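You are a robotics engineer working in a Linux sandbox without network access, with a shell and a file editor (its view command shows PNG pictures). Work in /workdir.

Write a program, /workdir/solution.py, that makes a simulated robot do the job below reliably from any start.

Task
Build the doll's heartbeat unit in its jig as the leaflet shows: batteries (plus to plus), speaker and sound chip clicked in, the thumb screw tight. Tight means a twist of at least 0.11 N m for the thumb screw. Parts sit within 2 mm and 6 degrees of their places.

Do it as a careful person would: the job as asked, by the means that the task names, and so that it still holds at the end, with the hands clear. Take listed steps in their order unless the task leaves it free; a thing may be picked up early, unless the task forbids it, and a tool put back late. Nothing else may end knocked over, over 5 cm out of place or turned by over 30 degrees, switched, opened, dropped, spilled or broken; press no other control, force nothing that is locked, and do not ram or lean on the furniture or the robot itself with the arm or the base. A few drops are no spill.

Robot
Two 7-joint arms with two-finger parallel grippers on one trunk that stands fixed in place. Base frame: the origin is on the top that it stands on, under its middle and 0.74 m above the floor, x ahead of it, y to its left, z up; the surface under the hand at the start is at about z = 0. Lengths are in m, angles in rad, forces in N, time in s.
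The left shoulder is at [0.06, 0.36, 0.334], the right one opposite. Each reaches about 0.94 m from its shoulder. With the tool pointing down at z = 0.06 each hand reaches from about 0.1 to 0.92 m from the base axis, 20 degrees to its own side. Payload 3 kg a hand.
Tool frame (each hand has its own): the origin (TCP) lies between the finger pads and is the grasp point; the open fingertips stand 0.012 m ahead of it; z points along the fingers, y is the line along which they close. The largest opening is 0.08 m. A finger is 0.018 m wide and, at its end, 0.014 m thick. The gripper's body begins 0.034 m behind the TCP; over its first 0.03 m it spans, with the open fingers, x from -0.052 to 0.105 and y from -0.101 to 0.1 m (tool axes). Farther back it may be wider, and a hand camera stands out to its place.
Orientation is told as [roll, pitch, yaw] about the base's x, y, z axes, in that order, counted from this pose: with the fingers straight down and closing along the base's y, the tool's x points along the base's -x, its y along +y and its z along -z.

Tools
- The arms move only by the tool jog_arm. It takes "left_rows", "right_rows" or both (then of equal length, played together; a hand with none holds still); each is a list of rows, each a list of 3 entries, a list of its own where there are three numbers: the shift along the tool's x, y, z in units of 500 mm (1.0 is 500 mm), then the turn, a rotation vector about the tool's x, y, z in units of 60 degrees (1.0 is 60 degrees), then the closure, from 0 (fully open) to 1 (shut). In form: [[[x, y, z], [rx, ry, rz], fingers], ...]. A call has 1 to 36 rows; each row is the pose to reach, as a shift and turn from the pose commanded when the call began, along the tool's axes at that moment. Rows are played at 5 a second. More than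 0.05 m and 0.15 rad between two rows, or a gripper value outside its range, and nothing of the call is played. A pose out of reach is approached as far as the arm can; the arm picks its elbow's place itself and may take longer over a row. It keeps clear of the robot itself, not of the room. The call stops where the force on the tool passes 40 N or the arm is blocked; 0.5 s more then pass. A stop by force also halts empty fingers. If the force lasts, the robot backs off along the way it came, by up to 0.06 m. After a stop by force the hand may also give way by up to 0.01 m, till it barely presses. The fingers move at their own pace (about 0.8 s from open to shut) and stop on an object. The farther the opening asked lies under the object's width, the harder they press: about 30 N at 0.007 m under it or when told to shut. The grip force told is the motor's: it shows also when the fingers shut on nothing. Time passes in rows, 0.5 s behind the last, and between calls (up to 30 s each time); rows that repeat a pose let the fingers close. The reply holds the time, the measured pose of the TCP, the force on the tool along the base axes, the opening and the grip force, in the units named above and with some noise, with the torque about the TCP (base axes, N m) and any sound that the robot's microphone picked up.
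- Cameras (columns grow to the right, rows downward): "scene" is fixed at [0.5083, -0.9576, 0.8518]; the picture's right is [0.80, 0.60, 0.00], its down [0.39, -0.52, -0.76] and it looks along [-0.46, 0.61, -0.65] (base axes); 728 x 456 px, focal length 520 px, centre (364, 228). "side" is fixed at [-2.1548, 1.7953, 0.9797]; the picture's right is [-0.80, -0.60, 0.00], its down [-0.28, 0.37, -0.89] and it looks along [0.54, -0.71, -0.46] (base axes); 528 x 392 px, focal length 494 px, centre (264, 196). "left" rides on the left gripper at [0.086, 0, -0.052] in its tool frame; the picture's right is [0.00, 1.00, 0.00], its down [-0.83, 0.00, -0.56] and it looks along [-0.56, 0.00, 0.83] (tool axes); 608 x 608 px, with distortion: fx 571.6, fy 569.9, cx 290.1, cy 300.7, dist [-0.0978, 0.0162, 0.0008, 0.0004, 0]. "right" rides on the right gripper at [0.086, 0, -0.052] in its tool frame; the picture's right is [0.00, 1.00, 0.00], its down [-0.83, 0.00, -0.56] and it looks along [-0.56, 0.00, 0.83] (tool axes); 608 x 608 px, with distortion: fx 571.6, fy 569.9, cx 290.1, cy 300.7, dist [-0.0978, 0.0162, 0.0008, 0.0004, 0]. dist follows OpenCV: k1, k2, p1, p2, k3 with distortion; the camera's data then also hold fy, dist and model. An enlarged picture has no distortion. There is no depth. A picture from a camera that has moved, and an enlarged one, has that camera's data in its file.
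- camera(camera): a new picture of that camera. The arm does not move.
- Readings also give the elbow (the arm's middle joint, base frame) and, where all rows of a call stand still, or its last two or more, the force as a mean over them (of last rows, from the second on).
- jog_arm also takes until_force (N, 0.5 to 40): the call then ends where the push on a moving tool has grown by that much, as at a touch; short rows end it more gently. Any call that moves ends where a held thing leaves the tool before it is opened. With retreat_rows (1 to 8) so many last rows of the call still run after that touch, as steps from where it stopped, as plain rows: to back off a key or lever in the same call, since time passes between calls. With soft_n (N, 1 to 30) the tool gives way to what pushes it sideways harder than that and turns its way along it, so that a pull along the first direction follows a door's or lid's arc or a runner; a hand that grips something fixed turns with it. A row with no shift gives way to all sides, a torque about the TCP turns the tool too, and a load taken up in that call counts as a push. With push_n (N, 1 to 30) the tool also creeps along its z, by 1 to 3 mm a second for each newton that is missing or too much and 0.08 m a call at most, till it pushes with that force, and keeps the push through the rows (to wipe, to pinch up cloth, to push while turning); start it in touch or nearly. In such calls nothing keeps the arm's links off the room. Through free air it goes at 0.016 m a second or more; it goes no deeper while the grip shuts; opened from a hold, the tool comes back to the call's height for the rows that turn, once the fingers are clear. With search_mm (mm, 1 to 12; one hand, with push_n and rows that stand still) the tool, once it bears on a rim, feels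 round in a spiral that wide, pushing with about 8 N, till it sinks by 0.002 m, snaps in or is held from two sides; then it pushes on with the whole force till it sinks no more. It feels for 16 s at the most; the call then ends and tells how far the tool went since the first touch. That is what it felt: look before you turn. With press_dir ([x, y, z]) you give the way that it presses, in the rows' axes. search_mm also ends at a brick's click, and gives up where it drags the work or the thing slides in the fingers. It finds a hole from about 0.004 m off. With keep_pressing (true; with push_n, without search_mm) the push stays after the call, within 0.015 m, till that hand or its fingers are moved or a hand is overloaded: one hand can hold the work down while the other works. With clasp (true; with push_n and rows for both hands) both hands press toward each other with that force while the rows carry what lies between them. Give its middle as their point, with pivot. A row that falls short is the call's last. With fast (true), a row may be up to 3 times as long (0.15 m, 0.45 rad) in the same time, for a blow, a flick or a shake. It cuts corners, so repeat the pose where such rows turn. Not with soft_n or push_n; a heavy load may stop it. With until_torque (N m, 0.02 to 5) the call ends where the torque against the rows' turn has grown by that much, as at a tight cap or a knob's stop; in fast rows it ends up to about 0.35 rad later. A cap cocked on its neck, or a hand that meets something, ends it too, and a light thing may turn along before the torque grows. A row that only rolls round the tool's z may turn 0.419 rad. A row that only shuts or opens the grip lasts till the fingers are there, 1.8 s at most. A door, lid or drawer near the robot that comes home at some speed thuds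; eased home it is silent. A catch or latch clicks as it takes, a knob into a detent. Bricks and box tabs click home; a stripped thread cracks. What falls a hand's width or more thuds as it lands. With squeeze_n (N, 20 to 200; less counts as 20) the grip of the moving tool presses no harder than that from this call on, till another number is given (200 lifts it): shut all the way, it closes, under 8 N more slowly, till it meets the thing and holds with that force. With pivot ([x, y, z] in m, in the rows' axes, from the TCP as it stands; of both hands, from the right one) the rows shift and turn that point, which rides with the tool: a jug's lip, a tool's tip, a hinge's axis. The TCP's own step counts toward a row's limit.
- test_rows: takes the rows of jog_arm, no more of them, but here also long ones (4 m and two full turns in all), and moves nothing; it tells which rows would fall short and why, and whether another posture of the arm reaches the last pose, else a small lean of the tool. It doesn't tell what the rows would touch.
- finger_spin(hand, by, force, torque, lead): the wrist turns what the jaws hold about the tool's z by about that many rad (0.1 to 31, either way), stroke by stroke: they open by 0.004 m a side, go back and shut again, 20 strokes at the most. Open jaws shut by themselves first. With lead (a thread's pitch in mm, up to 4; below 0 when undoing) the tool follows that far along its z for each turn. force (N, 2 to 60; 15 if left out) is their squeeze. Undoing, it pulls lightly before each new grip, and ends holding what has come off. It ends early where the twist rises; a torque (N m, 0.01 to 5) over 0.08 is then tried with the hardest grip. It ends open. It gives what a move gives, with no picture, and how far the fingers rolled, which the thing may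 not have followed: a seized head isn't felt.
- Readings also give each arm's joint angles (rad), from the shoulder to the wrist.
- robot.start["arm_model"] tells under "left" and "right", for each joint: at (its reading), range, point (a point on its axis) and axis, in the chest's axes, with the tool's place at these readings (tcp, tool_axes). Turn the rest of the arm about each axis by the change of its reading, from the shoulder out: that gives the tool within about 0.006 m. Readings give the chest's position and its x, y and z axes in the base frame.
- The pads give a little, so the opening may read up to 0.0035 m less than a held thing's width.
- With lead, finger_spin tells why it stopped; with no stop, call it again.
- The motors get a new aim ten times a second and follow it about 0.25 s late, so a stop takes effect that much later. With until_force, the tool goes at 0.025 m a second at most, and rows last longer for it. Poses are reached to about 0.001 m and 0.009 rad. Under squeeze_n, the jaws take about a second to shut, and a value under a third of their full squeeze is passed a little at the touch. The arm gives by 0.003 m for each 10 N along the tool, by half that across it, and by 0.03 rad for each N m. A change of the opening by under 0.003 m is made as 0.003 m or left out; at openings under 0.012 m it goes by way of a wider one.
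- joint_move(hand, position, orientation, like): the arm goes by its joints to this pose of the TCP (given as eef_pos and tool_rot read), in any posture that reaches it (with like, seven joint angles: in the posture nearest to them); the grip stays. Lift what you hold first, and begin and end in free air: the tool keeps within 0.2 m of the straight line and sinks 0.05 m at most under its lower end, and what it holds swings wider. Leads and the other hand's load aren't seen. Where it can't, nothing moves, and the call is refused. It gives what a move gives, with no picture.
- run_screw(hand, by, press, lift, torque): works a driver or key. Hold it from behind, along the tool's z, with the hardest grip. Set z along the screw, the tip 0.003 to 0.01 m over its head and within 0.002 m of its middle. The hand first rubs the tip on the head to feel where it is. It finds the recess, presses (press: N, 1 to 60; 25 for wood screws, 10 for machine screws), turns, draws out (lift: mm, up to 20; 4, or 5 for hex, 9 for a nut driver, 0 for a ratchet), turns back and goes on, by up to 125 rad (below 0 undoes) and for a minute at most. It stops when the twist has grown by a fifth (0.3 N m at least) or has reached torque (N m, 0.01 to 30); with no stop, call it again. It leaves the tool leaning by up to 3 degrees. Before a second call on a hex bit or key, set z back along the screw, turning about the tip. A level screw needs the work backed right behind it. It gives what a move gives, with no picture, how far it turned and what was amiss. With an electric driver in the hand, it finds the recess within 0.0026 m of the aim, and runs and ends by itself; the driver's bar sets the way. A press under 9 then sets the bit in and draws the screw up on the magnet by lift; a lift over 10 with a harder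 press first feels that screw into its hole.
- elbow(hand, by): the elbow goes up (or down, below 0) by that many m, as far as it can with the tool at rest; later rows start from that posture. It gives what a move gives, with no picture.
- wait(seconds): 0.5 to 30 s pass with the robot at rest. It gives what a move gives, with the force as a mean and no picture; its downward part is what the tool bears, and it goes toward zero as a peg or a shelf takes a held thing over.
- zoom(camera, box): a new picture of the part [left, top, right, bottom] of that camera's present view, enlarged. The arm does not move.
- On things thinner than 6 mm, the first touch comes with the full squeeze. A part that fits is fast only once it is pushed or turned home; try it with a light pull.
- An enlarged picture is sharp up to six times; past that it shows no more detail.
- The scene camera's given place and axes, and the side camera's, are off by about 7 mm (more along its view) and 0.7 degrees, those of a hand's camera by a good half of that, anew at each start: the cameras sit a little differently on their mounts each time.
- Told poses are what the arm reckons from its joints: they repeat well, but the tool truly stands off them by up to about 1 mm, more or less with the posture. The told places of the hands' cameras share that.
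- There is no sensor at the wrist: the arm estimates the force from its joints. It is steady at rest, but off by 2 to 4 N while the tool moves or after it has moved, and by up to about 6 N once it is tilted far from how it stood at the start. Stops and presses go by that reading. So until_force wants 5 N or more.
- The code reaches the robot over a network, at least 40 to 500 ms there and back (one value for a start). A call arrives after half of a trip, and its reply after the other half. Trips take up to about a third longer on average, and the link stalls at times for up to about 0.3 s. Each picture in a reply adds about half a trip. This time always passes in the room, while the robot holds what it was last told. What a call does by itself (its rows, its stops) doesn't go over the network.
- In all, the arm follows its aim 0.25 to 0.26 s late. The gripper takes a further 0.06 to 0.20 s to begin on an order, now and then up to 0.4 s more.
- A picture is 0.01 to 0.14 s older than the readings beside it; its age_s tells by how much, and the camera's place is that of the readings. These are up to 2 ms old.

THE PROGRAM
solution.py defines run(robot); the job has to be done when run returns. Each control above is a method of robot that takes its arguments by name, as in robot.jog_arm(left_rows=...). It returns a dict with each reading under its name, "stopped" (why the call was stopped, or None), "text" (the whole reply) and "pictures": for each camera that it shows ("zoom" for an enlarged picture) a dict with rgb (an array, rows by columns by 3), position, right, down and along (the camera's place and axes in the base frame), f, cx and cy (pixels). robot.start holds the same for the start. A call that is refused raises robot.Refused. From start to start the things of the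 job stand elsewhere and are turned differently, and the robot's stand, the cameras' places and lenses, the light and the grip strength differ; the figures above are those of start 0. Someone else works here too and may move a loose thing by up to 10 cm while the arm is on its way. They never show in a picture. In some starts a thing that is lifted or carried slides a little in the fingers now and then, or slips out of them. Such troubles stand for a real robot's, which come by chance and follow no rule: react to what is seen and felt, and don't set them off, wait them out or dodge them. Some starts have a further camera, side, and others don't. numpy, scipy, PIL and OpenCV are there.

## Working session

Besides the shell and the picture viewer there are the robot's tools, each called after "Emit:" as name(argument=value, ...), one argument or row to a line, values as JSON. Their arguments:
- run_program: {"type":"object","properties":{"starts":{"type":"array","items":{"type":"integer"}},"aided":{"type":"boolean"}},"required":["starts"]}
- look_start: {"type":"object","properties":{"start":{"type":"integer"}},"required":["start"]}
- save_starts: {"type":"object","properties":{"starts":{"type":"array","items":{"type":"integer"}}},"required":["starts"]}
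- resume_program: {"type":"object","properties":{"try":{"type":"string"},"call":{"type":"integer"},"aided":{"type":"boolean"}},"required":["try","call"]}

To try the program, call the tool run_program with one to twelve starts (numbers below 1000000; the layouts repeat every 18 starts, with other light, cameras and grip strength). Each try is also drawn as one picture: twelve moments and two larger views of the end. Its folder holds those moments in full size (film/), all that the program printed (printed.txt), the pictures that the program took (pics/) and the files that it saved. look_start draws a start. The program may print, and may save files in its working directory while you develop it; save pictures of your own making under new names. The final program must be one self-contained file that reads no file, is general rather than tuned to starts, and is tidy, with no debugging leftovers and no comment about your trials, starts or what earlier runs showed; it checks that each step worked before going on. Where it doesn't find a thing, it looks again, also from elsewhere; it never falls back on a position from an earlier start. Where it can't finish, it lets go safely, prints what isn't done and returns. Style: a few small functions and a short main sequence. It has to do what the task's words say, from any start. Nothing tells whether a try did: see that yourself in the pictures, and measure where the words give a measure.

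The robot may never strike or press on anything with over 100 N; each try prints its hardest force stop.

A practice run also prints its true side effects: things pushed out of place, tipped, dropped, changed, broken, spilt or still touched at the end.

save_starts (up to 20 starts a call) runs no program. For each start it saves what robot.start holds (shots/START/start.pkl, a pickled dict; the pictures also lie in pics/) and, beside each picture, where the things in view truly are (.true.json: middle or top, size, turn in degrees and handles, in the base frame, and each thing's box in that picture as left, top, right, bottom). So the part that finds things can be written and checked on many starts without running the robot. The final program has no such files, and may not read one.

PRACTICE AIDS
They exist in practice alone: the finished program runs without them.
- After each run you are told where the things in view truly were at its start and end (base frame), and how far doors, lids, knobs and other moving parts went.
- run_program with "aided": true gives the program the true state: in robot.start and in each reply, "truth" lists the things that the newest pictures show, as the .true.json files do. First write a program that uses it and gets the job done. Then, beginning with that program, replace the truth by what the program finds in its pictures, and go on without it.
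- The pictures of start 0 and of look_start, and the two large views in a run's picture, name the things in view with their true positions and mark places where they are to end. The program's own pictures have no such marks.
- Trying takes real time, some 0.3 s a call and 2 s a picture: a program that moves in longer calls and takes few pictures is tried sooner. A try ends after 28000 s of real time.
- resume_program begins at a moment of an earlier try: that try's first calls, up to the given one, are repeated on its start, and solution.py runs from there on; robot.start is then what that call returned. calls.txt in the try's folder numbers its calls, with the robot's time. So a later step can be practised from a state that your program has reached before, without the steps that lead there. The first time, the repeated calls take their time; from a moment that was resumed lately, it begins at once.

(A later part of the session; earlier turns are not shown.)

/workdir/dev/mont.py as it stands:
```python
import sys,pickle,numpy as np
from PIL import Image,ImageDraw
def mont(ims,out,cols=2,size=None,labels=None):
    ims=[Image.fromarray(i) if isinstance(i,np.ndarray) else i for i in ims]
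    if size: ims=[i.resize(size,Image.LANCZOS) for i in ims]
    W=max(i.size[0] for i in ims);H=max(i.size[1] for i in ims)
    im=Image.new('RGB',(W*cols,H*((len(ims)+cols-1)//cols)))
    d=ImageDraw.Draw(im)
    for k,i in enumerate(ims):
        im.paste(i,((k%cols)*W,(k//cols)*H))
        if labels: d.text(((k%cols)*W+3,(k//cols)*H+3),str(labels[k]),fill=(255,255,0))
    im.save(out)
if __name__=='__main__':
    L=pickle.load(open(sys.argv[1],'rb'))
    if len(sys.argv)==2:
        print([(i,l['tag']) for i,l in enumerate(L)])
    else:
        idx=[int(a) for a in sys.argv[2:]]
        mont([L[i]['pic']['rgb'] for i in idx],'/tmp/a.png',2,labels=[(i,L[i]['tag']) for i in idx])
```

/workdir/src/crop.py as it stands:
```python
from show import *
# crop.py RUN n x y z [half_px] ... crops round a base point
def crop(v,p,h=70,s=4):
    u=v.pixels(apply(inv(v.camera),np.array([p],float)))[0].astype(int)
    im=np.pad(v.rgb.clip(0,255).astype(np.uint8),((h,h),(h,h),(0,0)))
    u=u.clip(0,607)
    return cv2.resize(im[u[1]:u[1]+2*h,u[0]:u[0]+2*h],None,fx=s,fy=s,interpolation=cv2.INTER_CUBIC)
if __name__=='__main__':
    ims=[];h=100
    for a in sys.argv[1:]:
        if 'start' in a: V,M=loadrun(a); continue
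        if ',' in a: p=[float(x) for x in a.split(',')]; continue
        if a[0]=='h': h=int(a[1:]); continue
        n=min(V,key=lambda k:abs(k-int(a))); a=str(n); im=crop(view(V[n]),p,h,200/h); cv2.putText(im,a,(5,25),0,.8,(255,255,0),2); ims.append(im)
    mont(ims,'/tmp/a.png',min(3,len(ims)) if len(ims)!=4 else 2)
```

```bash
cd /workdir; cat src/p2_shapes.py
```

```text
# ---------------------------------------------------------------- shapes

class Shape:
    """What a thing looks like: points on its edges and spots of known colour.

    An edge row holds a point, the edge's direction, the normal of its face and how far that
    face may be turned toward the eye (little for the outline of a round side).
    A spot row holds a point, the normal of its face and the number of a colour.
    Shiny brass is better known by its silhouette: solids are the corners of its convex pieces.
    """

    def __init__(self, edges=(), spots=(), solids=()):
        self.edges, self.spots, self.solids = np.reshape(edges, (-1, 10)), np.reshape(spots, (-1, 7)), solids

    def __add__(self, other):
        return Shape(np.r_[self.edges, other.edges], np.r_[self.spots, other.spots])

    def at(self, *args, **kwargs):
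        return self.moved(pose(*args, **kwargs))

    def moved(self, matrix):
        e, s, turn = self.edges, self.spots, matrix[:3, :3].T
        return Shape(np.c_[apply(matrix, e[:, :3]), e[:, 3:6] @ turn, e[:, 6:9] @ turn, e[:, 9]],
                     np.c_[apply(matrix, s[:, :3]), s[:, 3:6] @ turn, s[:, 6]], [apply(matrix, p) for p in self.solids])


def join(shapes):
    return sum(shapes, Shape())


def line(a, b, normal=(0, 0, 1), facing=1.0):
    a, b = np.array(a, float), np.array(b, float)
    shares = np.linspace(0.12, 0.88, int(np.clip(norm(b - a) / 2, 2, 14)))
    return Shape([[*(a + (b - a) * s), *(b - a) / norm(b - a), *normal, facing] for s in shares])


def spots(colour, xs, ys, z=0):
    return Shape(spots=[[x, y, z, 0, 0, 1, COLOURS.index(colour)] for x in xs for y in ys])


def rectangle(hx, hy, z=0, colour=None):
    corners = [(-hx, -hy, z), (hx, -hy, z), (hx, hy, z), (-hx, hy, z)]
    shape = join(line(corners[k - 1], corners[k]) for k in range(4))
    return shape + spots(colour, [-0.7 * hx, 0, 0.7 * hx], [-0.7 * hy, 0.7 * hy], z) if colour else shape


def box(hx, hy, bottom, top, colour):
    hz = (top - bottom) / 2
    faces = join((rectangle(hx, hy, hz, colour).at(roll=a) + rectangle(hx, hz, hy, colour).at(roll=a + 90)
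                  + rectangle(hz, hy, hx, colour).at(pitch=a + 90)) for a in (0, 180))
    return faces.at(z=bottom + hz)


def around(shape, count):
    return join(shape.at(yaw=yaw) for yaw in np.arange(count) * 360 / count)


def circle(r, z=0, normal=(0, 0, 1)):
    return around(Shape([r, 0, z, 0, 1, 0, *normal, 1]), int(np.clip(3 * r, 12, 36)))


def rim(r, z, up):
    return circle(r, z, (0, 0, up)) + circle(r, z, (1, 0, 0))


def tube(r, bottom, top, colour):
    outline = around(line((r, 0, bottom), (r, 0, top), (1, 0, 0), facing=0.1), 64)
    side = spots(colour, np.array([-0.3, 0, 0.3]) * (top - bottom), [0], r).at(z=(top + bottom) / 2, pitch=90)
    return outline + around(side, 12)


def mirrored(shape):
    """The shape in all four quadrants."""
    return join(shape.moved(np.diag([sx, sy, 1, 1.0])) for sx, sy in product((1, -1), repeat=2))


def overhung(shape, z):
    """What shows of a shape under something wider that begins at height z."""
    edges, spots = shape.edges[shape.edges[:, 2] < z], shape.spots[shape.spots[:, 2] < z]
    for rows, normals in (edges, edges[:, 6:9]), (spots, spots[:, 3:6]):
        normals[:, 2] -= 3 / (z - rows[:, 2])
        normals /= norm(normals, axis=1, keepdims=True)
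    return Shape(edges, spots)


COLOURS = ['bench', 'dark', 'black', 'dim', 'metal', 'cream', 'pink', 'red', 'orange', 'gold', 'brass', 'green', 'blue']

JIG_SHAPE = (rectangle(44.8, 89.8, 7.3) + spots('cream', [-39], range(-36, 37, 6), 8) + mirrored(
    circle(3.7, 9.6).at(38, 82) + spots('dark', [10, 24], [10, 35, 60, 80], 8)
    + line((0, 68.65, 11.7), (30, 68.65, 11.7)) + line((0, 73.25, 11.7), (34, 73.25, 11.7))
    + line((30, 23, 11.7), (30, 68, 11.7)) + line((34.6, 23, 11.7), (34.6, 73, 11.7))))

CASE_SHAPE = (rectangle(29.3, 67.9, 4) + rectangle(25.75, 64.3, 9.2) + rectangle(23.1, 61.65, 9.2)
              + join(circle(3.4, 10.5).at(x, y) for x, y in product((-15.5, 15.5), (-55, -13)))
              + circle(4.8, 28) + circle(1.95, 28) + spots('cream', [-24.4, 24.4], range(-60, 61, 20), 9.2)
              + join(spots('red', [x - 2.5, x, x + 2.5], [16.65], 4) + spots('red', [x], [14.15, 19.15], 4)
                     for x in (-10.25, 14.9)))

LID_SHAPE = (box(29.3, 67.8, 0.3, 27.6, 'pink') + circle(2.4, 27.7) + spots('red', [-4, 4], [28, 34, 40], 28))

BOARD_SHAPE = (rectangle(20, 26, 1.6) + circle(1.9, 1.6).at(-15.5, 21) + circle(1.9, 1.6).at(-15.5, -21)
               + (circle(11.3, 7.3) + circle(13.8, 7.3) + around(spots('dark', [12.5], [0], 7.3), 8)).at(2, 9.5)
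               + (rectangle(11.85, 5.7, 5.6) + rectangle(9.3, 3.4, 5.6)).at(2, -15.4)
               + spots('green', [-18, 18], [-14, -7, 0, 14], 1.6) + spots('green', [-8, 12], [-24, 24.5], 1.6))

BATTERY_SHAPE = (tube(7.1, -24.5, 8, 'blue') + tube(7.1, 8, 23.5, 'orange') + circle(7.1, 8, (1, 0, 0))
                 + rim(7, -25, -1) + rim(7, 24, 1)).at(z=7, roll=90)

SPEAKER_SHAPE = (tube(11, 1, 13, 'black') + circle(10.9, 0.8, (1, 0, 0)) + circle(10.9, 13, (1, 0, 0))
                 + circle(9.9, 14.3) + around(spots('metal', [3, 7], [0], 14), 8)
                 + (circle(9.9) + around(spots('dim', [3, 7], [0]), 8)).at(roll=180))

CHIP_BODY = box(10.9, 5.7, 5.2, 14.6, 'red')
CHIP_SHAPE = Shape(CHIP_BODY.edges[CHIP_BODY.edges[:, 2] > 6], CHIP_BODY.spots)     # a holder hides the rest
WHOLE_CHIP = CHIP_BODY + overhung(box(8.9, 2.9, 0, 5, 'gold'), 4.9)

SCREW_SHAPE = (tube(9.7, 9.6, 17.5, 'brass') + circle(9.6, 9.6, (1, 0, 0)) + circle(9.4, 17.9)
               + around(spots('gold', [3, 7], [0], 18), 6))
SCREW_BELOW = (SCREW_SHAPE + circle(9.6, 9.6, (0, 0, -1)) + rim(4.8, 6.2, -1) + tube(4.8, 6.2, 9.6, 'brass')
               + tube(1.9, 0, 6.2, 'brass') + circle(1.5, 0, (0, 0, -1)))
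SCREW_SOLID = Shape(solids=[(circle(r, bottom) + circle(r, top)).edges[:, :3]
                            for r, bottom, top in ((9.7, 9.8, 18), (4.7, 6.3, 10), (1.8, 0, 7))])

LEAFLET_SHAPE = (join(line((0, y, 0), (0, y + 105, 0)) for y in range(-210, 210, 105))     # from the middle of its foot
                 + join(line((0, y, 0), (30, y, 59)) for y in (-210, 210))
                 + spots('cream', [2], range(-200, 201, 20), 4) + spots('bench', [-6], range(-200, 201, 20))
                 + spots('bench', [4, 10], [-222, 222]))
LEAFLET_CORNERS = np.array([(x, y, z) for x, z in ((2, 0), (135, 265)) for y in (-215, 215)])

HAND_CORNERS = np.array([(x, y, -34) for x in (-24, 0, 24) for y in (-100, 100)]
                        + [(x, y, z) for x, z in ((-52, -44), (110, -50)) for y in (-20, 0, 20)])


def fingers(width):
    """What the hand's camera sees of the fingers, in the tool's frame."""
    pad = (line((8.78, 9.5, -6), (8.78, 9.5, 8), (1, 0, 0)) + line((8.1, 0, 10.3), (8.1, 13, 10.3), (1, 0, 0))
           + spots('black', [-8.5, -3, 3], [2, 8], 8.8).at(pitch=90)).at(y=width / 2)
    return pad + pad.moved(np.diag([1, -1, 1, 1.0]))


# ---------------------------------------------------------------- parts

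@dataclass(frozen=True, eq=False)
class Part:
    name: str
    shape: Shape
    colour: str                 # its main colour
    size: tuple                 # half its width, half its length, its height
    symmetry: int = 360         # the least turn about z that changes nothing; 0 if it is round
    host: 'Part' = None         # what it goes into
    seat: np.ndarray = None     # its place in the host's frame
    grasp: np.ndarray = None    # the tool's place in its own frame, before pointing down
    width: float = 0            # its width between the fingers
    entered: float = 0          # the height over its seat under which it is past the rim
    clicks: bool = False
    rolls: bool = False         # whether it is round about its y
    lie: np.ndarray = None      # if it has toppled: where the upright part's frame is in this one
    passes: tuple = ()          # and how the hands hold it in turn to bring it upright

    def corners(self, place):
        x, y, z = self.size
        return apply(place, np.array(list(product((-x, x), (-y, y), (0, z)))))

    def in_jig(self):
        return self.host.in_jig() @ self.seat if self.host else np.eye(4)


JIG = Part('jig', JIG_SHAPE, 'dark', (45, 90, 12))
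CASE = Part('case', CASE_SHAPE, 'cream', (29.3, 68, 28), 360, JIG, pose(z=8), pose(z=28), 9.6, 1.8)
CASE_BY_SIDES = replace(CASE, grasp=pose(z=13.4, yaw=90), width=58.6)
BATTERIES = [Part(name, BATTERY_SHAPE, 'blue', (7, 25, 14), 360, CASE, pose(12.5 * side, 33.4, 4),
                  pose(2.5 * side, 0, 14), 50, 11, clicks=True, rolls=True)
             for name, side in (('first battery', 1), ('second battery', -1))]
BOARD = Part('board', BOARD_SHAPE, 'green', (20, 26, 7.3), 360, CASE, pose(0, -34, 10.5),
             pose(2, 8.5, 14.8, yaw=90), 27.6, 1.5)
CHIP = Part('sound chip', CHIP_SHAPE, 'red', (11, 6, 15), 180, BOARD, pose(2, -15.4, 2), pose(z=17, yaw=90), 22, 2.4, True)
SPEAKER = Part('speaker', SPEAKER_SHAPE, 'black', (11, 11, 14), 0, BOARD, pose(2, 9.5, 2.3), pose(z=16, yaw=90), 22, 3, True)
LID = Part('lid', LID_SHAPE, 'pink', (29.4, 68, 28), 360, CASE, pose(z=4), pose(z=21, yaw=90), 58.8, 2.5)
SCREW = Part('thumb screw', SCREW_SHAPE, 'gold', (10, 10, 18), 0, LID, pose(z=21), pose(z=20, yaw=90), 19.4, 4.7)


def toppled(part, shape, lie, height, grasp, width, *passes):
    """A part as it may lie after a fall. It is picked up by one end, which leaves the other to the next hand."""
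    on_head = lie[2, 2] < -0.9
    return replace(part, shape=shape.moved(lie), lie=lie, size=(11, 11, height), grasp=grasp, width=width, passes=passes,
                   symmetry=part.symmetry if on_head else 360, rolls=not on_head and part.symmetry == 0)


CHIP_BY_TOP = replace(CHIP, grasp=pose(z=18.4, yaw=90))
CHIP_BY_TAB = replace(CHIP, shape=WHOLE_CHIP, grasp=pose(z=-8.2, roll=180), width=6)
CHIP_BY_FACES = replace(CHIP, grasp=pose(z=19.6), width=12)
SPEAKER_BY_TOP = replace(SPEAKER, grasp=pose(z=19.2, yaw=90))
SCREW_BY_TOP = replace(SCREW, grasp=pose(z=23, yaw=90))
SCREW_BY_COLLAR = replace(SCREW, shape=SCREW_BELOW, grasp=pose(z=-3.4, roll=180, yaw=90), width=9.6)
LIES = {
    CHIP: [CHIP,
           toppled(CHIP, WHOLE_CHIP, pose(0, -8, 6, roll=-90), 12, pose(0, -13, 13.8, yaw=90), 18, CHIP_BY_TOP),
           toppled(CHIP, WHOLE_CHIP, pose(z=15, roll=180), 15, pose(z=23.2, yaw=90), 18, CHIP_BY_TOP),
           toppled(CHIP, WHOLE_CHIP, pose(0, 7.5, 11, pitch=-90, yaw=90), 22, pose(0, -8, 24, yaw=90), 12,
                   CHIP_BY_TAB, CHIP_BY_FACES)],
    SPEAKER: [SPEAKER,
              toppled(SPEAKER, SPEAKER_SHAPE, pose(0, -7, 11, roll=-90), 22, pose(0, -10.7, 14.3, yaw=90), 22, SPEAKER_BY_TOP),
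              toppled(SPEAKER, SPEAKER_SHAPE, pose(z=14, roll=180), 14, pose(z=21.2, yaw=90), 22, SPEAKER_BY_TOP)],
    SCREW: [replace(SCREW, shape=SCREW_SOLID),
            toppled(SCREW, SCREW_SOLID, pose(0, -12, 10, roll=-90), 20, pose(0, -16.5, 13.8, yaw=90), 4, SCREW_BY_TOP),
            toppled(SCREW, SCREW_SOLID, pose(z=18, roll=180), 18, pose(z=21.5, yaw=90), 9.6, SCREW_BY_TOP),
            toppled(SCREW, SCREW_SOLID, pose(0, -9, 1.3, roll=-50), 20, pose(0, 7.5, 19.5, yaw=-90), 19.4,
                    SCREW_BY_COLLAR, SCREW_BY_TOP)]}
```

```bash
cd /workdir; cat src/p3_view.py; cat src/crop2.py src/hook.py src/drop.py
```

```text
# ---------------------------------------------------------------- seeing

def camera_pose(picture):
    matrix = pose(*np.multiply(picture['position'], 1000))
    axes = np.transpose([picture['right'], picture['down'], picture['along']])
    matrix[:3, :3] = Rotation.from_matrix(axes).as_matrix()
    return matrix


def colour_maps(rgb, grey):
    """For each of COLOURS, where the picture has it; grey is the colour of the bench."""
    hue, sat, val = cv2.split(cv2.cvtColor(cv2.GaussianBlur(rgb, (0, 0), 0.7) / np.float32(grey), cv2.COLOR_RGB2HSV))
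    reddish = (hue > 325) | (hue < 15)
    maps = dict(dark=(val < 0.82) & (sat < 0.3), black=(val < 0.55) & (sat < 0.4),
                dim=(val < 0.72) & (sat < 0.4), metal=(val > 0.72) & ((sat < 0.2) | (hue > 15) & (hue < 62)),
                cream=(val > 1.25) & (sat < 0.2),
                bench=(val > 0.55) & (val < 1.3) & (sat < 0.18),
                pink=reddish & (sat > 0.09) & (sat < 0.48), red=reddish & (sat > 0.42),
                orange=(hue > 15) & (hue < 33) & (sat > 0.64),
                gold=((hue > 39.5) & (sat > 0.45) | (hue > 32) & (sat > 0.66)) & (hue < 62),
                brass=(hue > 12) & (hue < 62) & (sat > 0.6),
                green=(hue > 90) & (hue < 165) & (sat > 0.16), blue=(hue > 205) & (hue < 245) & (sat > 0.25))
    return np.array([maps[name] for name in COLOURS])


class View:
    """A picture of a hand's camera, freed of distortion, and where it was taken."""

    def __init__(self, picture, hand):
        self.hand, self.tool, self.width = hand, hand.tool, hand.width
        self.focus = np.array([picture['f'], picture.get('fy', picture['f'])])
        self.centre = np.array([picture['cx'], picture['cy']]) - 0.5
        lens = np.array([[self.focus[0], 0, self.centre[0]], [0, self.focus[1], self.centre[1]], [0, 0, 1]])
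        maps = cv2.initUndistortRectifyMap(lens, np.array(picture.get('dist', [0.0] * 5), float), None, lens,
                                           picture['rgb'].shape[1::-1], cv2.CV_32FC1)
        self.rgb = cv2.remap(picture['rgb'], *maps, cv2.INTER_CUBIC).astype(np.float32)
        if hand.grey is None:
            hand.grey = np.median(self.rgb.reshape(-1, 3), axis=0)
        self.colours = colour_maps(self.rgb, hand.grey)
        gold = np.uint8(self.colours[COLOURS.index('gold')] | self.colours[COLOURS.index('brass')])
        self.gold = np.float32(cv2.morphologyEx(gold, cv2.MORPH_CLOSE, np.ones((5, 5), np.uint8)))
        self.light = np.sqrt(np.maximum(self.rgb, 0) + 4)
        smooth = cv2.GaussianBlur(self.light, (0, 0), 1)
        slope = np.gradient(smooth, axis=1) + 1j * np.gradient(smooth, axis=0)
        self.grain = (slope ** 2).sum(2) / ((abs(slope) ** 2).sum(2) + 0.1)
        self.clear = np.pad(np.ones(np.subtract(self.rgb.shape[:2], 8), np.uint8), 4)

    @property
    def camera(self):
        return self.tool @ self.hand.mount

    def pixels(self, points):
        """Where points, given in the camera's frame, lie in the picture."""
        return points[..., :2] / np.maximum(points[..., 2:], 1) * self.focus + self.centre

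    def without(self, *bodies):
        """The same view, blind where these bodies (their corners in the base frame) are."""
        view = copy.copy(self)
        view.clear = self.clear.copy()
        for corners in bodies:
            cv2.fillConvexPoly(view.clear, cv2.convexHull(np.int32(self.pixels(apply(inv(self.camera), corners)))), 0)
        return view

    def without_fingers(self):
        finger = np.array([(x, self.width / 2 + y, z) for x in (-10, 10)
                           for y, z in ((-0.5, 11), (14, 11), (-0.5, -25), (26, -25))])
        return self.without(apply(self.tool, finger), apply(self.tool, finger * [1, -1, 1]))

    def on_level(self, pixels, z):
        """The points at height z that these pixels show."""
        camera = self.camera
        rays = np.c_[(pixels - self.centre) / self.focus, np.ones(len(pixels))] @ camera[:3, :3].T
        return camera[:3, 3] + rays * (z - camera[2, 3]) / rays[:, 2:]

    def index(self, pixels):
        u, v = np.moveaxis(np.rint(pixels).astype(int), -1, 0)
        return v.clip(0, len(self.clear) - 1), u.clip(0, self.clear.shape[1] - 1)

    def sees(self, points):
        return self.clear[self.index(self.pixels(apply(inv(self.camera), points)))] > 0

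    def bare(self, points):
        """For each point, whether the bench is seen through it."""
        at = self.index(self.pixels(apply(inv(self.camera), points)))
        return self.colours[COLOURS.index('bench')][at] & (self.clear[at] > 0)

    def project(self, rows, normals, place):
        """Pixels of a shape's rows at one or many places before the camera, and how they face it."""
        points = apply(place, rows[:, :3])
        eye = inv(place)[..., None, :3, 3] - rows[:, :3]
        return points, (eye * normals).sum(-1) / norm(eye, axis=-1)

    def edge_pixels(self, edges, place):
        """Pixels and unit normals of edge points, and which of them face the camera."""
        points, facing = self.project(edges, edges[:, 6:9], place)
        pixels = self.pixels(points)
        along = self.pixels(apply(place, edges[:, :3] + 0.1 * edges[:, 3:6])) - pixels
        across = along[..., ::-1] * [-1, 1] / (norm(along, axis=-1, keepdims=True) + 1e-9)
        return pixels, across, (facing > 0) & (facing <= edges[:, 9])

    def overlap(self, solids, place):
        """How well convex solids at a place before the camera match the gold in the picture round them."""
        outlines = [self.pixels(apply(place, solid)) for solid in solids]
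        cell = 0.5 * self.focus[0] / max(place[2, 3], 30)
        corner, drawn = outlines[0].mean(0) - 40 * cell, np.zeros((80, 80), np.float32)
        for outline in outlines:
            cv2.fillConvexPoly(drawn, cv2.convexHull(np.int32((outline - corner) / cell * 16)), 1, shift=4)
        seen = cv2.warpAffine(self.gold, np.c_[np.eye(2) * cell, corner], (80, 80),
                              flags=cv2.INTER_LINEAR | cv2.WARP_INVERSE_MAP)
        return (seen * drawn).sum() / np.maximum(seen, drawn).sum()

    def likeness(self, shape, places, blur):
        """How well the picture shows the shape at each of many places before the camera, 0 to 1."""
        if shape.solids:
            return np.array([self.overlap(shape.solids, place) for place in places])
        grain = cv2.GaussianBlur(np.float32(np.dstack([self.grain.real, self.grain.imag])), (0, 0), blur)
        pixels, across, shown = self.edge_pixels(shape.edges, places)
        at = self.index(pixels)
        doubled = np.stack([across[..., 0] ** 2 - across[..., 1] ** 2, 2 * across.prod(-1)], -1)
        agree = np.tanh((grain[at] * doubled).sum(-1) * (1 + blur))
        score = (np.where(self.clear[at], agree, 0.3) * shown).sum(1) / np.maximum(shown.sum(1), 1)
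        points, facing = self.project(shape.spots, shape.spots[:, 3:6], places)
        at, shown = self.index(self.pixels(points)), facing > 0.25
        agree = np.where(self.clear[at], self.colours[(shape.spots[:, 6].astype(int), *at)], 0.3)
        return (score + (agree * shown).sum(1) / np.maximum(shown.sum(1), 1)) / 2

    def shows(self, shape, where):
        """The likeness of what is not hidden of a shape at one pose in the base frame."""
        edges, spots = (rows[self.sees(apply(where, rows[:, :3]))] for rows in (shape.edges, shape.spots))
        return self.likeness(Shape(edges, spots, shape.solids), inv(self.camera) @ where[None], 1)[0]

    def nearest_edges(self, pixels, across, reach):
        """Looks across each edge point for the picture's edge; gives its offset and strength."""
        smooth = cv2.GaussianBlur(self.light, (0, 0), max(0.8, reach / 5))
        steps = np.arange(-reach - 1, reach + 1.01, 0.25)
        samples = pixels[:, None] + across[:, None] * steps[:, None]
        profile = sum(cv2.remap(smooth, np.float32(samples + across[:, None, ::-1] * [shift, -shift]), None,
                                cv2.INTER_LINEAR) for shift in (-1.5, 0, 1.5)) / 3
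        slope, steps = norm(profile[:, 8:] - profile[:, :-8], axis=2), steps[4:-4]
        best = (slope * np.exp(-0.5 * (steps / reach) ** 2)).argmax(1).clip(1, len(steps) - 2)
        before, peak, after = (slope[np.arange(len(best)), best + k] for k in (-1, 0, 1))
        offset = steps[best] + 0.125 * np.clip((before - after) / (before - 2 * peak + after - 1e-9), -2, 2)
        return offset, np.where((peak > before) | (best > 1), peak, 0) * (best < len(steps) - 2)


def fit_edges(sights, slack, reaches, values):
    """Finds the numbers that bring shapes onto the edges in pictures.

    A sight is a view, a shape, and a function from the numbers to the shape's place before
    the camera. slack is how far each number is expected to stray from 0.
    Gives the numbers and the share of the edge points that were found again.
    """
    for reach in reaches:
        matches, count = [], 0
        for view, shape, place in sights:
            pixels, across, shown = view.edge_pixels(shape.edges, place(values))
            shown &= view.clear[view.index(pixels)] > 0
            if shown.any():
                offset, strength = view.nearest_edges(pixels[shown], across[shown], reach)
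                found = np.flatnonzero(shown)[strength > 0.15]
                target = (pixels[found] * across[found]).sum(1) + offset[strength > 0.15]
                matches.append((view, place, shape.edges[found, :3], across[found], target))
                count += shown.sum()

        def misses(trial):
            return np.concatenate([(view.pixels(apply(place(trial), points)) * across).sum(1) - target
                                   for view, place, points, across, target in matches] + [[]])

        for _ in range(3):
            miss = misses(values)
            weight = 1 / (1 + (miss / (reach / 4)) ** 2) * 60 / max(count, 60) / (reach / 4) ** 2
            slopes = np.transpose([(misses(values + 1e-3 * d) - miss) * 1e3 for d in np.diag(slack)])
            step = np.linalg.solve(slopes.T * weight @ slopes + np.eye(len(slack)),
                                   slopes.T @ (weight * miss) + values / slack)
            values = values - step * slack
    return values, (abs(misses(values)) < 1).sum() / max(count, 20)


def search(views, shape, guesses, spread):
    """Climbs from many guesses of a shape's pose to the one that the pictures bear out best."""
    def scores(places, blur):
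        return np.concatenate([np.mean([view.likeness(shape, inv(view.camera) @ chunk, blur) for view in views], 0)
                               for chunk in np.array_split(places, len(places) // 3000 + 1)])

    random, some = np.random.default_rng(0), guesses[::len(guesses) // 40 + 1]
    shown = np.any([view.edge_pixels(shape.edges, inv(view.camera) @ some)[2] for view in views], axis=(0, 1))
    shape = Shape(shape.edges[shown][::shown.sum() // 200 + 1], shape.spots, shape.solids)
    blur = max(spread[:3]) * views[0].focus[0] / np.median((inv(views[0].camera) @ some)[:, 2, 3]) / 2
    for scale in (1, 0.6, 0.35, 0.2, 0.12):
        if len(guesses) < 500:
            jitter = poses(random.normal(size=(1000, 6)) * spread * scale)
            guesses = np.r_[guesses, guesses[np.arange(1000) % len(guesses)] @ jitter]
        guesses = guesses[np.argsort(-scores(guesses, max(blur * scale, 1)))[:40]]
    return guesses[0], scores(guesses[:1], 1)[0]


def measure(views, part, guess, slack, least=0.5):
    """The exact pose of a part that lies within about slack of a guess."""
    slack = np.array(slack, float) * [1, 1, 1, 1, not part.rolls, part.symmetry > 0] + 1e-3
    found, _ = search(views, part.shape, guess[None], slack)
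    if not part.shape.solids:
        sights = [(view, part.shape, lambda d, view=view: inv(view.camera) @ guess @ pose(*d)) for view in views]
        found = guess @ pose(*fit_edges(sights, slack, (4, 3, 2, 2), numbers(inv(guess) @ found))[0])
    if views[-1].shows(part.shape, found) < least:
        raise Trouble(f'the {part.name} is not where it should be')
    return found


def scan(view, part):
    """The pose that looks most like the part in a picture taken from above, or None."""
    step, least = (3, 0.05) if part.size[1] < 30 else (6, 0.4)
    stride = int(step * view.focus[0] / view.camera[2, 3])
    near = cv2.blur(np.float32(view.colours[COLOURS.index(part.colour)] * view.clear), (5 * stride, 5 * stride))
    pixels = np.argwhere(near[::stride, ::stride] > least)[:, ::-1] * stride
    rows = [[x, y, 5, 0, 0, yaw] for x, y, _ in view.on_level(pixels, 5 + part.size[2])
            for yaw in range(0, part.symmetry or 1, 60 if part.shape.solids else 12)]
    if not rows:
        return None
    return search([view], part.shape, poses(np.array(rows)), np.array([step] * 3 + [0, 0, 8 * (part.symmetry > 0)]))[0]


def spot(views, part):
    """Where the pictures from above agree best that the part lies, and how alike it looks there."""
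    best = None, 0
    for guess in [scan(view, part) for view in views]:
        showing = [] if guess is None else [view for view in views if view.sees(guess[:3, 3])]
        if len(showing) > 1:
            found = search(showing, part.shape, guess[None], np.array([3, 3, 6, 0, 0, 3 * (part.symmetry > 0)]))
            best = max(best, found, key=lambda pair: pair[1])
    return best


def tell_lie(views, ways, place):
    """Which of the ways to lie fits close pictures of a rough place best, the pose in that way and the likeness."""
    results = []
    for way in ways:
        rows = product((-4, 0, 4), (-4, 0, 4), range(-12, 13, 4), [0], [0], range(0, way.symmetry or 1, 12))
        guesses = poses(np.array(list(rows)) + np.r_[place[:3, 3], 0, 0, 0])
        spread = np.array([3, 3, 3, 2, 2 * (not way.rolls), 8 * (way.symmetry > 0)])
        found, likeness = search(views, way.shape, guesses, spread)
        detail, sunk = np.log(len(way.shape.edges) + 1), max(-1 - found[2, 3], 0)
        results.append((likeness + 0.12 * detail - 0.05 * sunk, likeness, way, found))
    _, likeness, way, found = max(results, key=lambda result: result[0])
    return way, level(found, 90) if way.passes else found, likeness
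from crop import *
# crop2.py RUN half n... : crops round the measured pose with overlay
V,M=loadrun(sys.argv[1]); h=int(sys.argv[2]); ims=[]
for a in sys.argv[3:]:
    n=min(V,key=lambda k:abs(k-int(a))); v=view(V[n]); m=[m for m in M if n in m['views']]
    if not m:
        ims.append(cv2.resize(v.rgb.clip(0,255).astype(np.uint8),(400,400))); continue
    m=m[-1]; P=PARTS[m['measure']]; c=P.corners(m['found']).mean(0); im=crop(v,c,h,200/h)
    u=v.pixels(apply(inv(v.camera),c[None]))[0].astype(int).clip(0,607)
    px,_,sh=v.edge_pixels(P.shape.edges,inv(v.camera)@m['found'])
    for p in px[sh]: cv2.circle(im,tuple(np.int32((p-u+h+.5)*200/h)),1,(0,255,0),-1)
    cv2.putText(im,'%d %s'%(n,m['measure'][-9:]),(5,25),0,.7,(255,255,0),2); ims.append(im)
mont(ims,'/tmp/a.png',min(3,len(ims)) if len(ims)!=4 else 2)


# ================= DEV HOOK
import pickle, time, traceback
np.set_printoptions(precision=1, suppress=True, linewidth=250)
OUT = open('out.txt', 'w'); NOW = dict(t=0, n=0, truth=None, depth=0); PICS = []; DUMP = []
def log(*a): print('%4.0f %3d' % (NOW['t'], NOW['n']), *a, file=OUT, flush=True)
def short(x):
    if isinstance(x, np.ndarray) and x.shape == (4, 4):
        return str(numbers(x @ DOWN if x[2, 2] < 0 else x)).replace('  ', ' ').replace('  ', ' ')
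    if isinstance(x, (Part, Hand)): return x.name
    if isinstance(x, (View, Bench)): return ''
    if isinstance(x, (tuple, list)): return ' '.join(short(y) for y in x)
    if isinstance(x, float): return '%.1f' % x
    return str(x)
class Spy:
    def __init__(self, robot): self.r = robot; self.start = robot.start; self.Refused = robot.Refused
    def __getattr__(self, name):
        def f(**k):
            try: r = getattr(self.r, name)(**k)
            except self.Refused as e: log('REFUSED', name, e, k, NOW.get('J')); raise
            NOW['t'] = r.get('time', NOW['t']); NOW['n'] += 1
            if r.get('truth'): NOW['truth'] = r['truth']
            t = r.get('text', '')
            if 'left_joint angles' in r: NOW['J'] = r['left_joint angles'], r['right_joint angles']
            if 'heard' in t: log('   HEARD', t[t.index('heard'):][:60].split('\n')[0])
            st = r.get('stopped')
            if st and 'line' not in st and 'sank' not in st and 'rose to' not in st: log('   STOP', name, st[:150])
            if 'short' in t or 'reach' in t: log('   SHORT', [x for x in t.split('\n') if 'short' in x or 'reach' in x], r.get('left_joint angles'), r.get('right_joint angles'))
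            if name == 'camera': NOW['pic'] = r['pictures'][k['camera']]
            return r
        return f
def tr(part):
    key = part.name.split()[-1]
    return ' '.join('(%.0f %.0f %.0f-%.0f y%.0f t%.0f)' % (t['centre'][0] * 1e3, t['centre'][1] * 1e3, t['foot_top_z'][0] * 1e3, t['foot_top_z'][1] * 1e3, wrap(t['yaw'] + 90), t['tilt'])
                    for t in NOW['truth'] or [] if key in t['name'])
def spy(owner, name, show):
    f = getattr(owner, name) if owner else globals()[name]
    def g(*a, **k):
        try: r = f(*a, **k)
        except Trouble as e:
            if not getattr(e, 'told', 0): log('TROUBLE in', name, e, *[tr(x) for x in a if isinstance(x, Part)]); e.told = 1
            raise
        s = show(r, *a, **k)
        if s: log(name, s)
        return r
    setattr(owner, name, g) if owner else globals().__setitem__(name, g)
_view = View.__init__
def view_init(self, picture, hand):
    _view(self, picture, hand); self.n = NOW['n']
    DUMP.append(dict(n=self.n, hand=hand.name, tool=hand.tool.copy(), mount=hand.mount.copy(), w=hand.width, grey=hand.grey, truth=NOW['truth']))
View.__init__ = view_init
def lk(views, part, T): return ' '.join('%.2f' % v.shows(part.shape, T) for v in views)
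def m_show(r, views, part, guess, *a, **k):
    DUMP.append(dict(measure=wname(part), views=[v.n for v in views], guess=guess, found=r, args=a))
    return '%s %s d%s L %s %s' % (wname(part), short(r), short(inv(guess) @ r), lk(views, part, r), tr(part))
spy(None, 'measure', m_show)
spy(Bench, 'find', lambda r, b, part, *a: '%s %s %s' % (part.name, short(r), tr(part)))
spy(None, 'calibrate', lambda r, b, h: '%s %s %s' % (h.name, r, short(b.jig)))
spy(None, 'choose', lambda r, b, part, *a: '---- %s %s' % (part.name, short(r)))
spy(None, 'close_on', lambda r, h, part, place, grasp, *a: 'w %.1f %s' % (h.width, short(r @ grasp)))
spy(None, 'check_hold', lambda r, h, part, held: 'slid %.1f w %.1f' % ((r - held)[2, 3], h.width))
spy(Hand, 'probe', lambda r, h, g, *a, **k: '%.1f %s at %s %s e%s' % ((inv(h.tool) @ g)[2, 3], a, short(h.tool), 'touch' * bool(h.stopped), (h.tool - h.aim)[:2, 3]))
spy(Hand, 'spin', lambda r, h, *a: '%s %s %s' % (r, a, short(h.tool)))
spy(Hand, 'move', lambda r, h, *g: 'off ' + str((h.tool - g[-1])[:3, 3]) if norm((g[-1] - h.tool)[:3, 3]) > 1.5 else '')
spy(None, 'spot', lambda r, v, part: '%s %.2f %s' % (wname(part), r[1], '' if r[0] is None else r[0][:3, 3]) if v else '')
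spy(Hand, 'feel', lambda r, h: short(h.tool) + h.stopped[28:60])
def wname(w): return w.name + ('' if w.lie is None else '@%.0f' % np.degrees(np.arccos(w.lie[2, 2])) + 'e' * (w.width == 12))
spy(None, 'tell_lie', lambda r, v, ways, p: (DUMP.append(dict(measure=wname(r[0]), views=[x.n for x in v], guess=p, found=r[1], lie=1)), '%s %s L %s %s' % (wname(r[0]), short(r[1]), lk(v, *r[:2]), tr(r[0])))[1])
spy(None, 'snatch', lambda r, b, p, pl: '%s w %.1f %s' % (b.hand.name, b.hand.width, short(b.hand.tool)))
spy(None, 'pass_on', lambda r, b, p, h: '%s %s' % (b.hand.name, short(r @ p.grasp @ DOWN)))
for _n in ('put', 'tighten', 'prepare', 'check_home', 'press', 'set_aside', 'fetch'): spy(None, _n, lambda *a, **k: '')
spy(Bench, 'find_leaflet', lambda r, b: short(b.right.leaflet))
spy(None, 'build_in', lambda r, b, part: 'DONE ' + part.name)
_run = run
def run(robot):
    try: _run(Spy(robot))
    except Exception: log(traceback.format_exc()); raise
    finally:
        log('END cpu %.0f' % time.process_time()); pickle.dump(DUMP, open('dump.pkl', 'wb'))

# ---- dev: lets go of parts on purpose to practise the rescue
import random
RNG = random.Random()
DROPS = dict.fromkeys(['case', 'first battery', 'second battery', 'board', 'sound chip', 'speaker', 'lid', 'thumb screw'], 1)
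_put = put
def put(hand, part, held, seat):
    if DROPS.get(part.name, 0) > 0 and hand.aim[2, 3] < 60:
        DROPS[part.name] -= 1
        turned = min((held @ pose(yaw=turn) for turn in range(0, 360, part.symmetry or 180)), key=lambda t: round(hand.strain(seat @ inv(t)) / 10))
        over = at_height(seat, 50) @ inv(turned); share = RNG.uniform(0, 0.9)
        hand.travel(blend(at_height(hand.aim, over[2, 3]), over, share), over[2, 3])
        hand.move(hand.aim @ pose(pitch=RNG.uniform(-6, 6), roll=RNG.uniform(-2, 2)))
        hand.grip(hand.width + 6); log('DROPPED', part.name, '%.2f' % share, short(hand.aim))
        hand.move(pose(*hand.aim[:3, 3], yaw=heading(hand.aim)) @ DOWN)
        raise Trouble('dropped')
    return _put(hand, part, held, seat)
```

```bash
cd /workdir; sed -n '/DROPPED speaker/,/does not click/p' runs/033_start9/out.txt | grep -v '^.*spot ' | cut -c1-190 | tail -24; cd src; OMP_NUM_THREADS=1 python crop2.py 033_start9 110 616 618 620 653 655 657
```

```text
1277 625 snatch left w 21.9 [ 278.4 -239.1 12.8 0.1 -0.1 -0.9]
1277 625 TROUBLE in fetch there is no room round the speaker (278 -239 -4-26 y9 t90)
1287 628 probe 0.7 (6, 3) at [279.3 -50. 13.1 0. -0. -90.1]  e[-0.7  0. ]
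1317 646 find_leaflet [ 475.9 -335.4 0.  0.  0.  1.2]
1317 646 find speaker [276.9 -48.3 6.7 0. 0. 0. ] (277 -51 -3-25 y-80 t90)
1352 651 choose ---- speaker [276.9 -48.3 6.7 0. 0. 0. ] [ 0. 0. 16. 0. -0. -90.]
1364 657 tell_lie speaker@90 [ 277.9 -50.4 0.2 0.  0. -170.2] L 0.74 0.90 0.73 (277 -51 -3-25 y-80 t90)
1364 657 choose ---- speaker [ 277.9 -50.4 0.2 0.  0. -170.2] [ 0. -10.7 14.3 0. -0. 90. ]
1372 659 measure speaker@90 [ 280.1 -50.3 -0.2 0.5 -0. -169.9] d[-2.2 0.3 -0.4 0.5 -0. 0.4] L 0.71 (277 -51 -3-25 y-80 t90)
1375 661 measure speaker@90 [ 278. -50.7 -0.2 0.6 0. -170.2] d[ 2.2 -0. -0. 0.1 0. -0.4] L 0.74 0.88 (277 -51 -3-25 y-80 t90)
1379 663 probe 0.9 () at [276.1 -40.4 15. 0.1 -0. -80.4]  e[ 0.  -0.1]
1380 664 close_on w 20.2 [0.3 0. 0.4 0. 0. 0. ]
1393 672 measure speaker [ 390. -4.1 230.2 -45.2 0. -179.8] d[-0.5 -1.1 -1. 0.5 0.1 0. ] L 0.50 0.60 (390 -10 220-250 y-103 t134)
1397 674 probe -0.1 () at [390.4 -17.5 243.8 0.2 -45.2 90.1]  e[0.4 0.2]
1398 675 close_on w 20.6 [ 0.2 0. -0.1 0. 0. 0. ]
1409 680 pass_on right [ 0.2 0. -0.1 0. -0. 180. ]
1412 682 measure speaker [ 342. -233.8 49.4 0.3 -0.  0.2] d[ 0. -0.2 2. 0.3 -0.1 0. ] L 0.60 (342 -234 50-64 y-108 t179)
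1412 682 check_hold slid -0.0 w 20.6
1418 684 probe 0.7 (6, 1.5) at [ 342.2 -233.7 38.8 0.2 -0. 90.2] touch e[ 0.5 -0.5]
1427 689 probe 19.9 (12, 1) at [ 342. -233.6 46.8 -0.2 0.1 90.2] touch e[ 0.2 -0.1]
1429 690 probe 19.9 (20, 1) at [ 342. -233.6 46.8 -0.2 0.1 90.2] touch e[ 0.2 -0.1]
1430 691 probe 19.9 (28, 1) at [ 341.9 -233.4 46.8 -0.2 0.1 90.2] touch e[0.1 0.1]
1432 692 probe 19.7 (34, 1) at [ 342.1 -232.9 46.6 -0.2 0. 90.3] touch e[0.3 0.6]
1432 692 TROUBLE in press the speaker does not click in (342 -234 20-34 y-108 t180)
```

View /tmp/a.png

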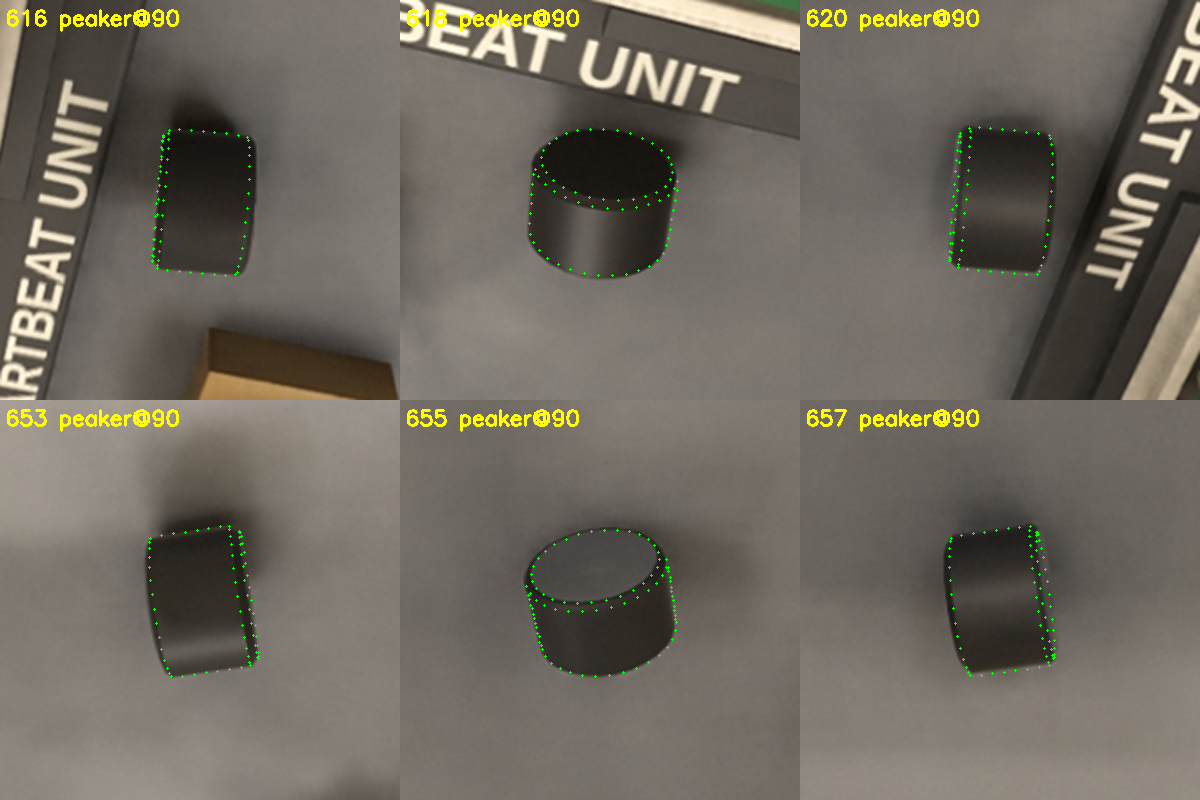

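```bash
cd /workdir; sed -n '/DROPPED lid/,$p' runs/033_start16/out.txt | grep -v '^.*spot \|find_leaflet' | cut -c1-170 | head -36
```

```text
1068 480 DROPPED lid 0.35 [221.5 50.9 71.5 1. -2. 87. ]
1102 498 move off [-2.4  0.7 -0.7]
1117 510 find lid [178.7 58.9 14.8 0. 0. 32.3] (177 57 0-46 y35 t173)
1126 511 move off [-1.   0.6 -2.1]
1127 512 choose ---- lid [178.7 58.9 14.8 0. 0. 32.3] [ 0. 0. 21. 0. -0. 90.]
1135 515 move off [0.9 1.3 0.2]
1135 516 measure case [290.4 -60.7 7.9 0. 0. -0.2] d[ 0.3 -0.6 0.1 0.1 0. -0.3] L 0.82 0.86 (290 -61 8-36 y0 t0)
1139 518 measure lid [178.4 56.8 10.8 -0.4 0.2 37.1] d[-1.4 -1.6 -4. -0.4 0.2 4.9] L 0.60 (177 57 0-46 y35 t173)
1144 520 measure lid [177.3 55.3 8.7 -5.8 3.9 34.6] d[-1.7 -0.4 -2.2 -5.4 3.7 -2.5] L 0.73 0.80 (177 57 0-46 y35 t173)
1148 522 probe -0.1 () at [177.2 58.5 29.3 3.9 5.7 125. ]  e[-0.1  0.5]
1150 523 close_on w 58.7 [ 0.4 0. -0.1 0. 0. 0. ]
1154 525 measure lid [290.5 -60.6 49.6 -0.7 0.3 -0.3] d[ 0.1 -0.2 1.8 -0.7 0.4 -0.3] L 0.74 (290 -60 50-79 y0 t180)
1154 525 check_hold slid 0.2 w 58.7
1158 527 probe 24.8 (6, 1.5) at [290.6 -60. 56.4 -0.1 -0. 90. ] touch e[0.3 0.3]
1160 529 measure lid [290.4 -60.6 49.9 -0.5 0.4 -0.8] d[ 0.1 -0.2 2.2 -0.6 0.5 -0.3] L 0.74 (290 -60 50-78 y0 t180)
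1160 529 check_hold slid -0.2 w 58.7
1164 531 probe 25.0 (6, 1.5) at [290.7 -60.5 56.4 -0.1 -0. 89.5] touch e[ 0.5 -0.3]
1166 533 measure lid [291.4 -61. 49.9 -0.7 0.7 -0.3] d[ 0.1 -0.2 1.9 -0.6 0.4 -0.3] L 0.74 (291 -61 50-79 y0 t179)
1166 533 check_hold slid 0.1 w 58.7
1170 535 probe 24.7 (6, 1.5) at [291.6 -59.7 56.2 -0.1 -0.1 90. ] touch e[0.6 0.6]
1172 537 measure lid [290.5 -61. 49.7 -0.5 0.3 -0.3] d[ 0.1 -0.2 2. -0.6 0.4 -0.3] L 0.74 (290 -61 51-78 y0 t180)
1172 537 check_hold slid -0.0 w 58.7
1176 539 probe 24.8 (6, 1.5) at [289.6 -59.8 56.2 -0.1 -0.1 90. ] touch e[-0.1  0.6]
1177 541 measure lid [290.3 -60.3 50. -0.7 0.8 -0.8] d[ 0.1 -0.2 2. -0.6 0.5 -0.3] L 0.80 (290 -60 50-79 y0 t179)
1177 541 check_hold slid -0.0 w 58.7
1182 543 probe 24.9 (6, 1.5) at [290.4 -59.2 56.3 0.3 0.1 89.5] touch e[-0.   0.4]
1183 545 measure lid [290.7 -61.3 50.2 -0.6 0.3 -0.3] d[ 0.1 -0.2 2. -0.6 0.4 -0.3] L 0.79 (290 -61 51-79 y0 t180)
1183 545 check_hold slid -0.0 w 58.7
1188 547 probe 25.2 (6, 1.5) at [290. -60.5 56.6 -0.2 0. 90. ] touch e[-0.3  0.6]
1188 547 TROUBLE in put the lid does not go into its seat (290 -61 36-64 y0 t180)
1198 550 probe 7.8 (6, 3) at [339.9 150. 20.2 0.1 -0.4 89.9] touch e[-0.1  0. ]
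1221 565 find lid [340.3 149.9 -21.4 0. 0. -0.4] (340 150 0-28 y0 t180)
1231 567 choose ---- lid [340.3 149.9 -21.4 0. 0. -0.4] [ 0. 0. 21. 0. -0. 90.]
1234 568 move off [ 1.3  0.9 -0.3]
1239 571 measure case [290.5 -60.6 7.7 0.1 0. -0. ] d[ 0.5 -0.5 -0.1 0.1 0. -0.2] L 0.87 0.86 (290 -60 8-36 y0 t0)
1243 573 measure lid [339.8 148.7 -2.4 -0.5 -0.2 -0.7] d[-0.5 -1.1 19. -0.5 -0.2 -0.3] L 0.75 (340 150 0-28 y0 t180)
```

```bash
cd /workdir/src; cat crop.py; cat off.py | head -30; ls ../runs | tail -30 | tr '\n' ' '
```

```text
from show import *
# crop.py RUN n x y z [half_px] ... crops round a base point
def crop(v,p,h=70,s=4):
    u=v.pixels(apply(inv(v.camera),np.array([p],float)))[0].astype(int)
    im=np.pad(v.rgb.clip(0,255).astype(np.uint8),((h,h),(h,h),(0,0)))
    u=u.clip(0,607)
    return cv2.resize(im[u[1]:u[1]+2*h,u[0]:u[0]+2*h],None,fx=s,fy=s,interpolation=cv2.INTER_CUBIC)
if __name__=='__main__':
    ims=[];h=100
    for a in sys.argv[1:]:
        if 'start' in a: V,M=loadrun(a); continue
        if ',' in a: p=[float(x) for x in a.split(',')]; continue
        if a[0]=='h': h=int(a[1:]); continue
        n=min(V,key=lambda k:abs(k-int(a))); a=str(n); im=crop(view(V[n]),p,h,200/h); cv2.putText(im,a,(5,25),0,.8,(255,255,0),2); ims.append(im)
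    mont(ims,'/tmp/a.png',min(3,len(ims)) if len(ims)!=4 else 2)
import pickle,glob,sys,types,time
sys.path.insert(0,'/workdir/dev')
from mont import mont
import os
for f in ('p1_head','p2_shapes','p3_view','p3b_find'):
    if os.path.exists('/workdir/src/'+f+'.py'): exec(open('/workdir/src/'+f+'.py').read())
np.set_printoptions(precision=2,suppress=True,linewidth=200)
def load(f):
    L=pickle.load(open(f,'rb')); H={}
    for l in sorted(L,key=lambda l:l['tag'] not in('survey','speaker')):
        h=H.setdefault(l['hand'],types.SimpleNamespace(mount=l['mount'],grey=None,name=l['hand'],side=1 if l['hand']=='right' else -1))
        h.tool,h.width=l['tool'],l['w']; l['v']=View(l['pic'],h)
    return L,H
def draw(v,shape,T,im=None,box=None,z=1):
    im=(v.rgb*(0.6+0.4*v.clear[...,None])).clip(0,255).astype(np.uint8) if im is None else im
    if z!=1: im=cv2.resize(im,None,fx=z,fy=z,interpolation=cv2.INTER_CUBIC)
    px,ac,sh=v.edge_pixels(shape.edges,inv(v.camera)@T)
    if sh.any():
        off,st=v.nearest_edges(px[sh],ac[sh],2)
        for p,o,s in zip(px[sh],off,st):
            if abs(p).max()<2000: cv2.circle(im,tuple(int(round(((a+.5)*z-.5)*16)) for a in p),16,(0,255,0) if abs(o)<1 and s>.15 else (255,0,255),-1,cv2.LINE_AA,4)
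    return im
def crop(v,shape,T,size=300,m=15):
    px,ac,sh=v.edge_pixels(shape.edges,inv(v.camera)@T); lo,hi=px.min(0).clip(0,608),px.max(0).clip(0,608); c=(lo+hi)/2; r=(hi-lo).max()/2+m
    z=max(1,min(4,size/(2*r))); im=draw(v,shape,T,z=z)
    return cv2.resize(cv2.getRectSubPix(im,(int(2*r*z),)*2,tuple(map(float,c*z))),(size,size),interpolation=cv2.INTER_AREA)
FS=sorted(glob.glob('/workdir/runs/01[56]*/log.pkl'))
def truth(l,name):
    return [pose(t['centre'][0]*1e3,t['centre'][1]*1e3,t['foot_top_z'][0]*1e3,yaw=t['yaw']+90) for t in l['truth'] if name in t['name']]
023_start6 023_start7 023_start8 024_start13 025_start13 026_start10 026_start13 026_start14 027_start0 027_start10 027_start13 027_start14 028_start0 029_start0 030_start13 031_start0 031_start13 031_start14 031_start17 031_start2 031_start9 032_start13 033_start0 033_start1 033_start12 033_start15 033_start16 033_start4 033_start7 033_start9 
```

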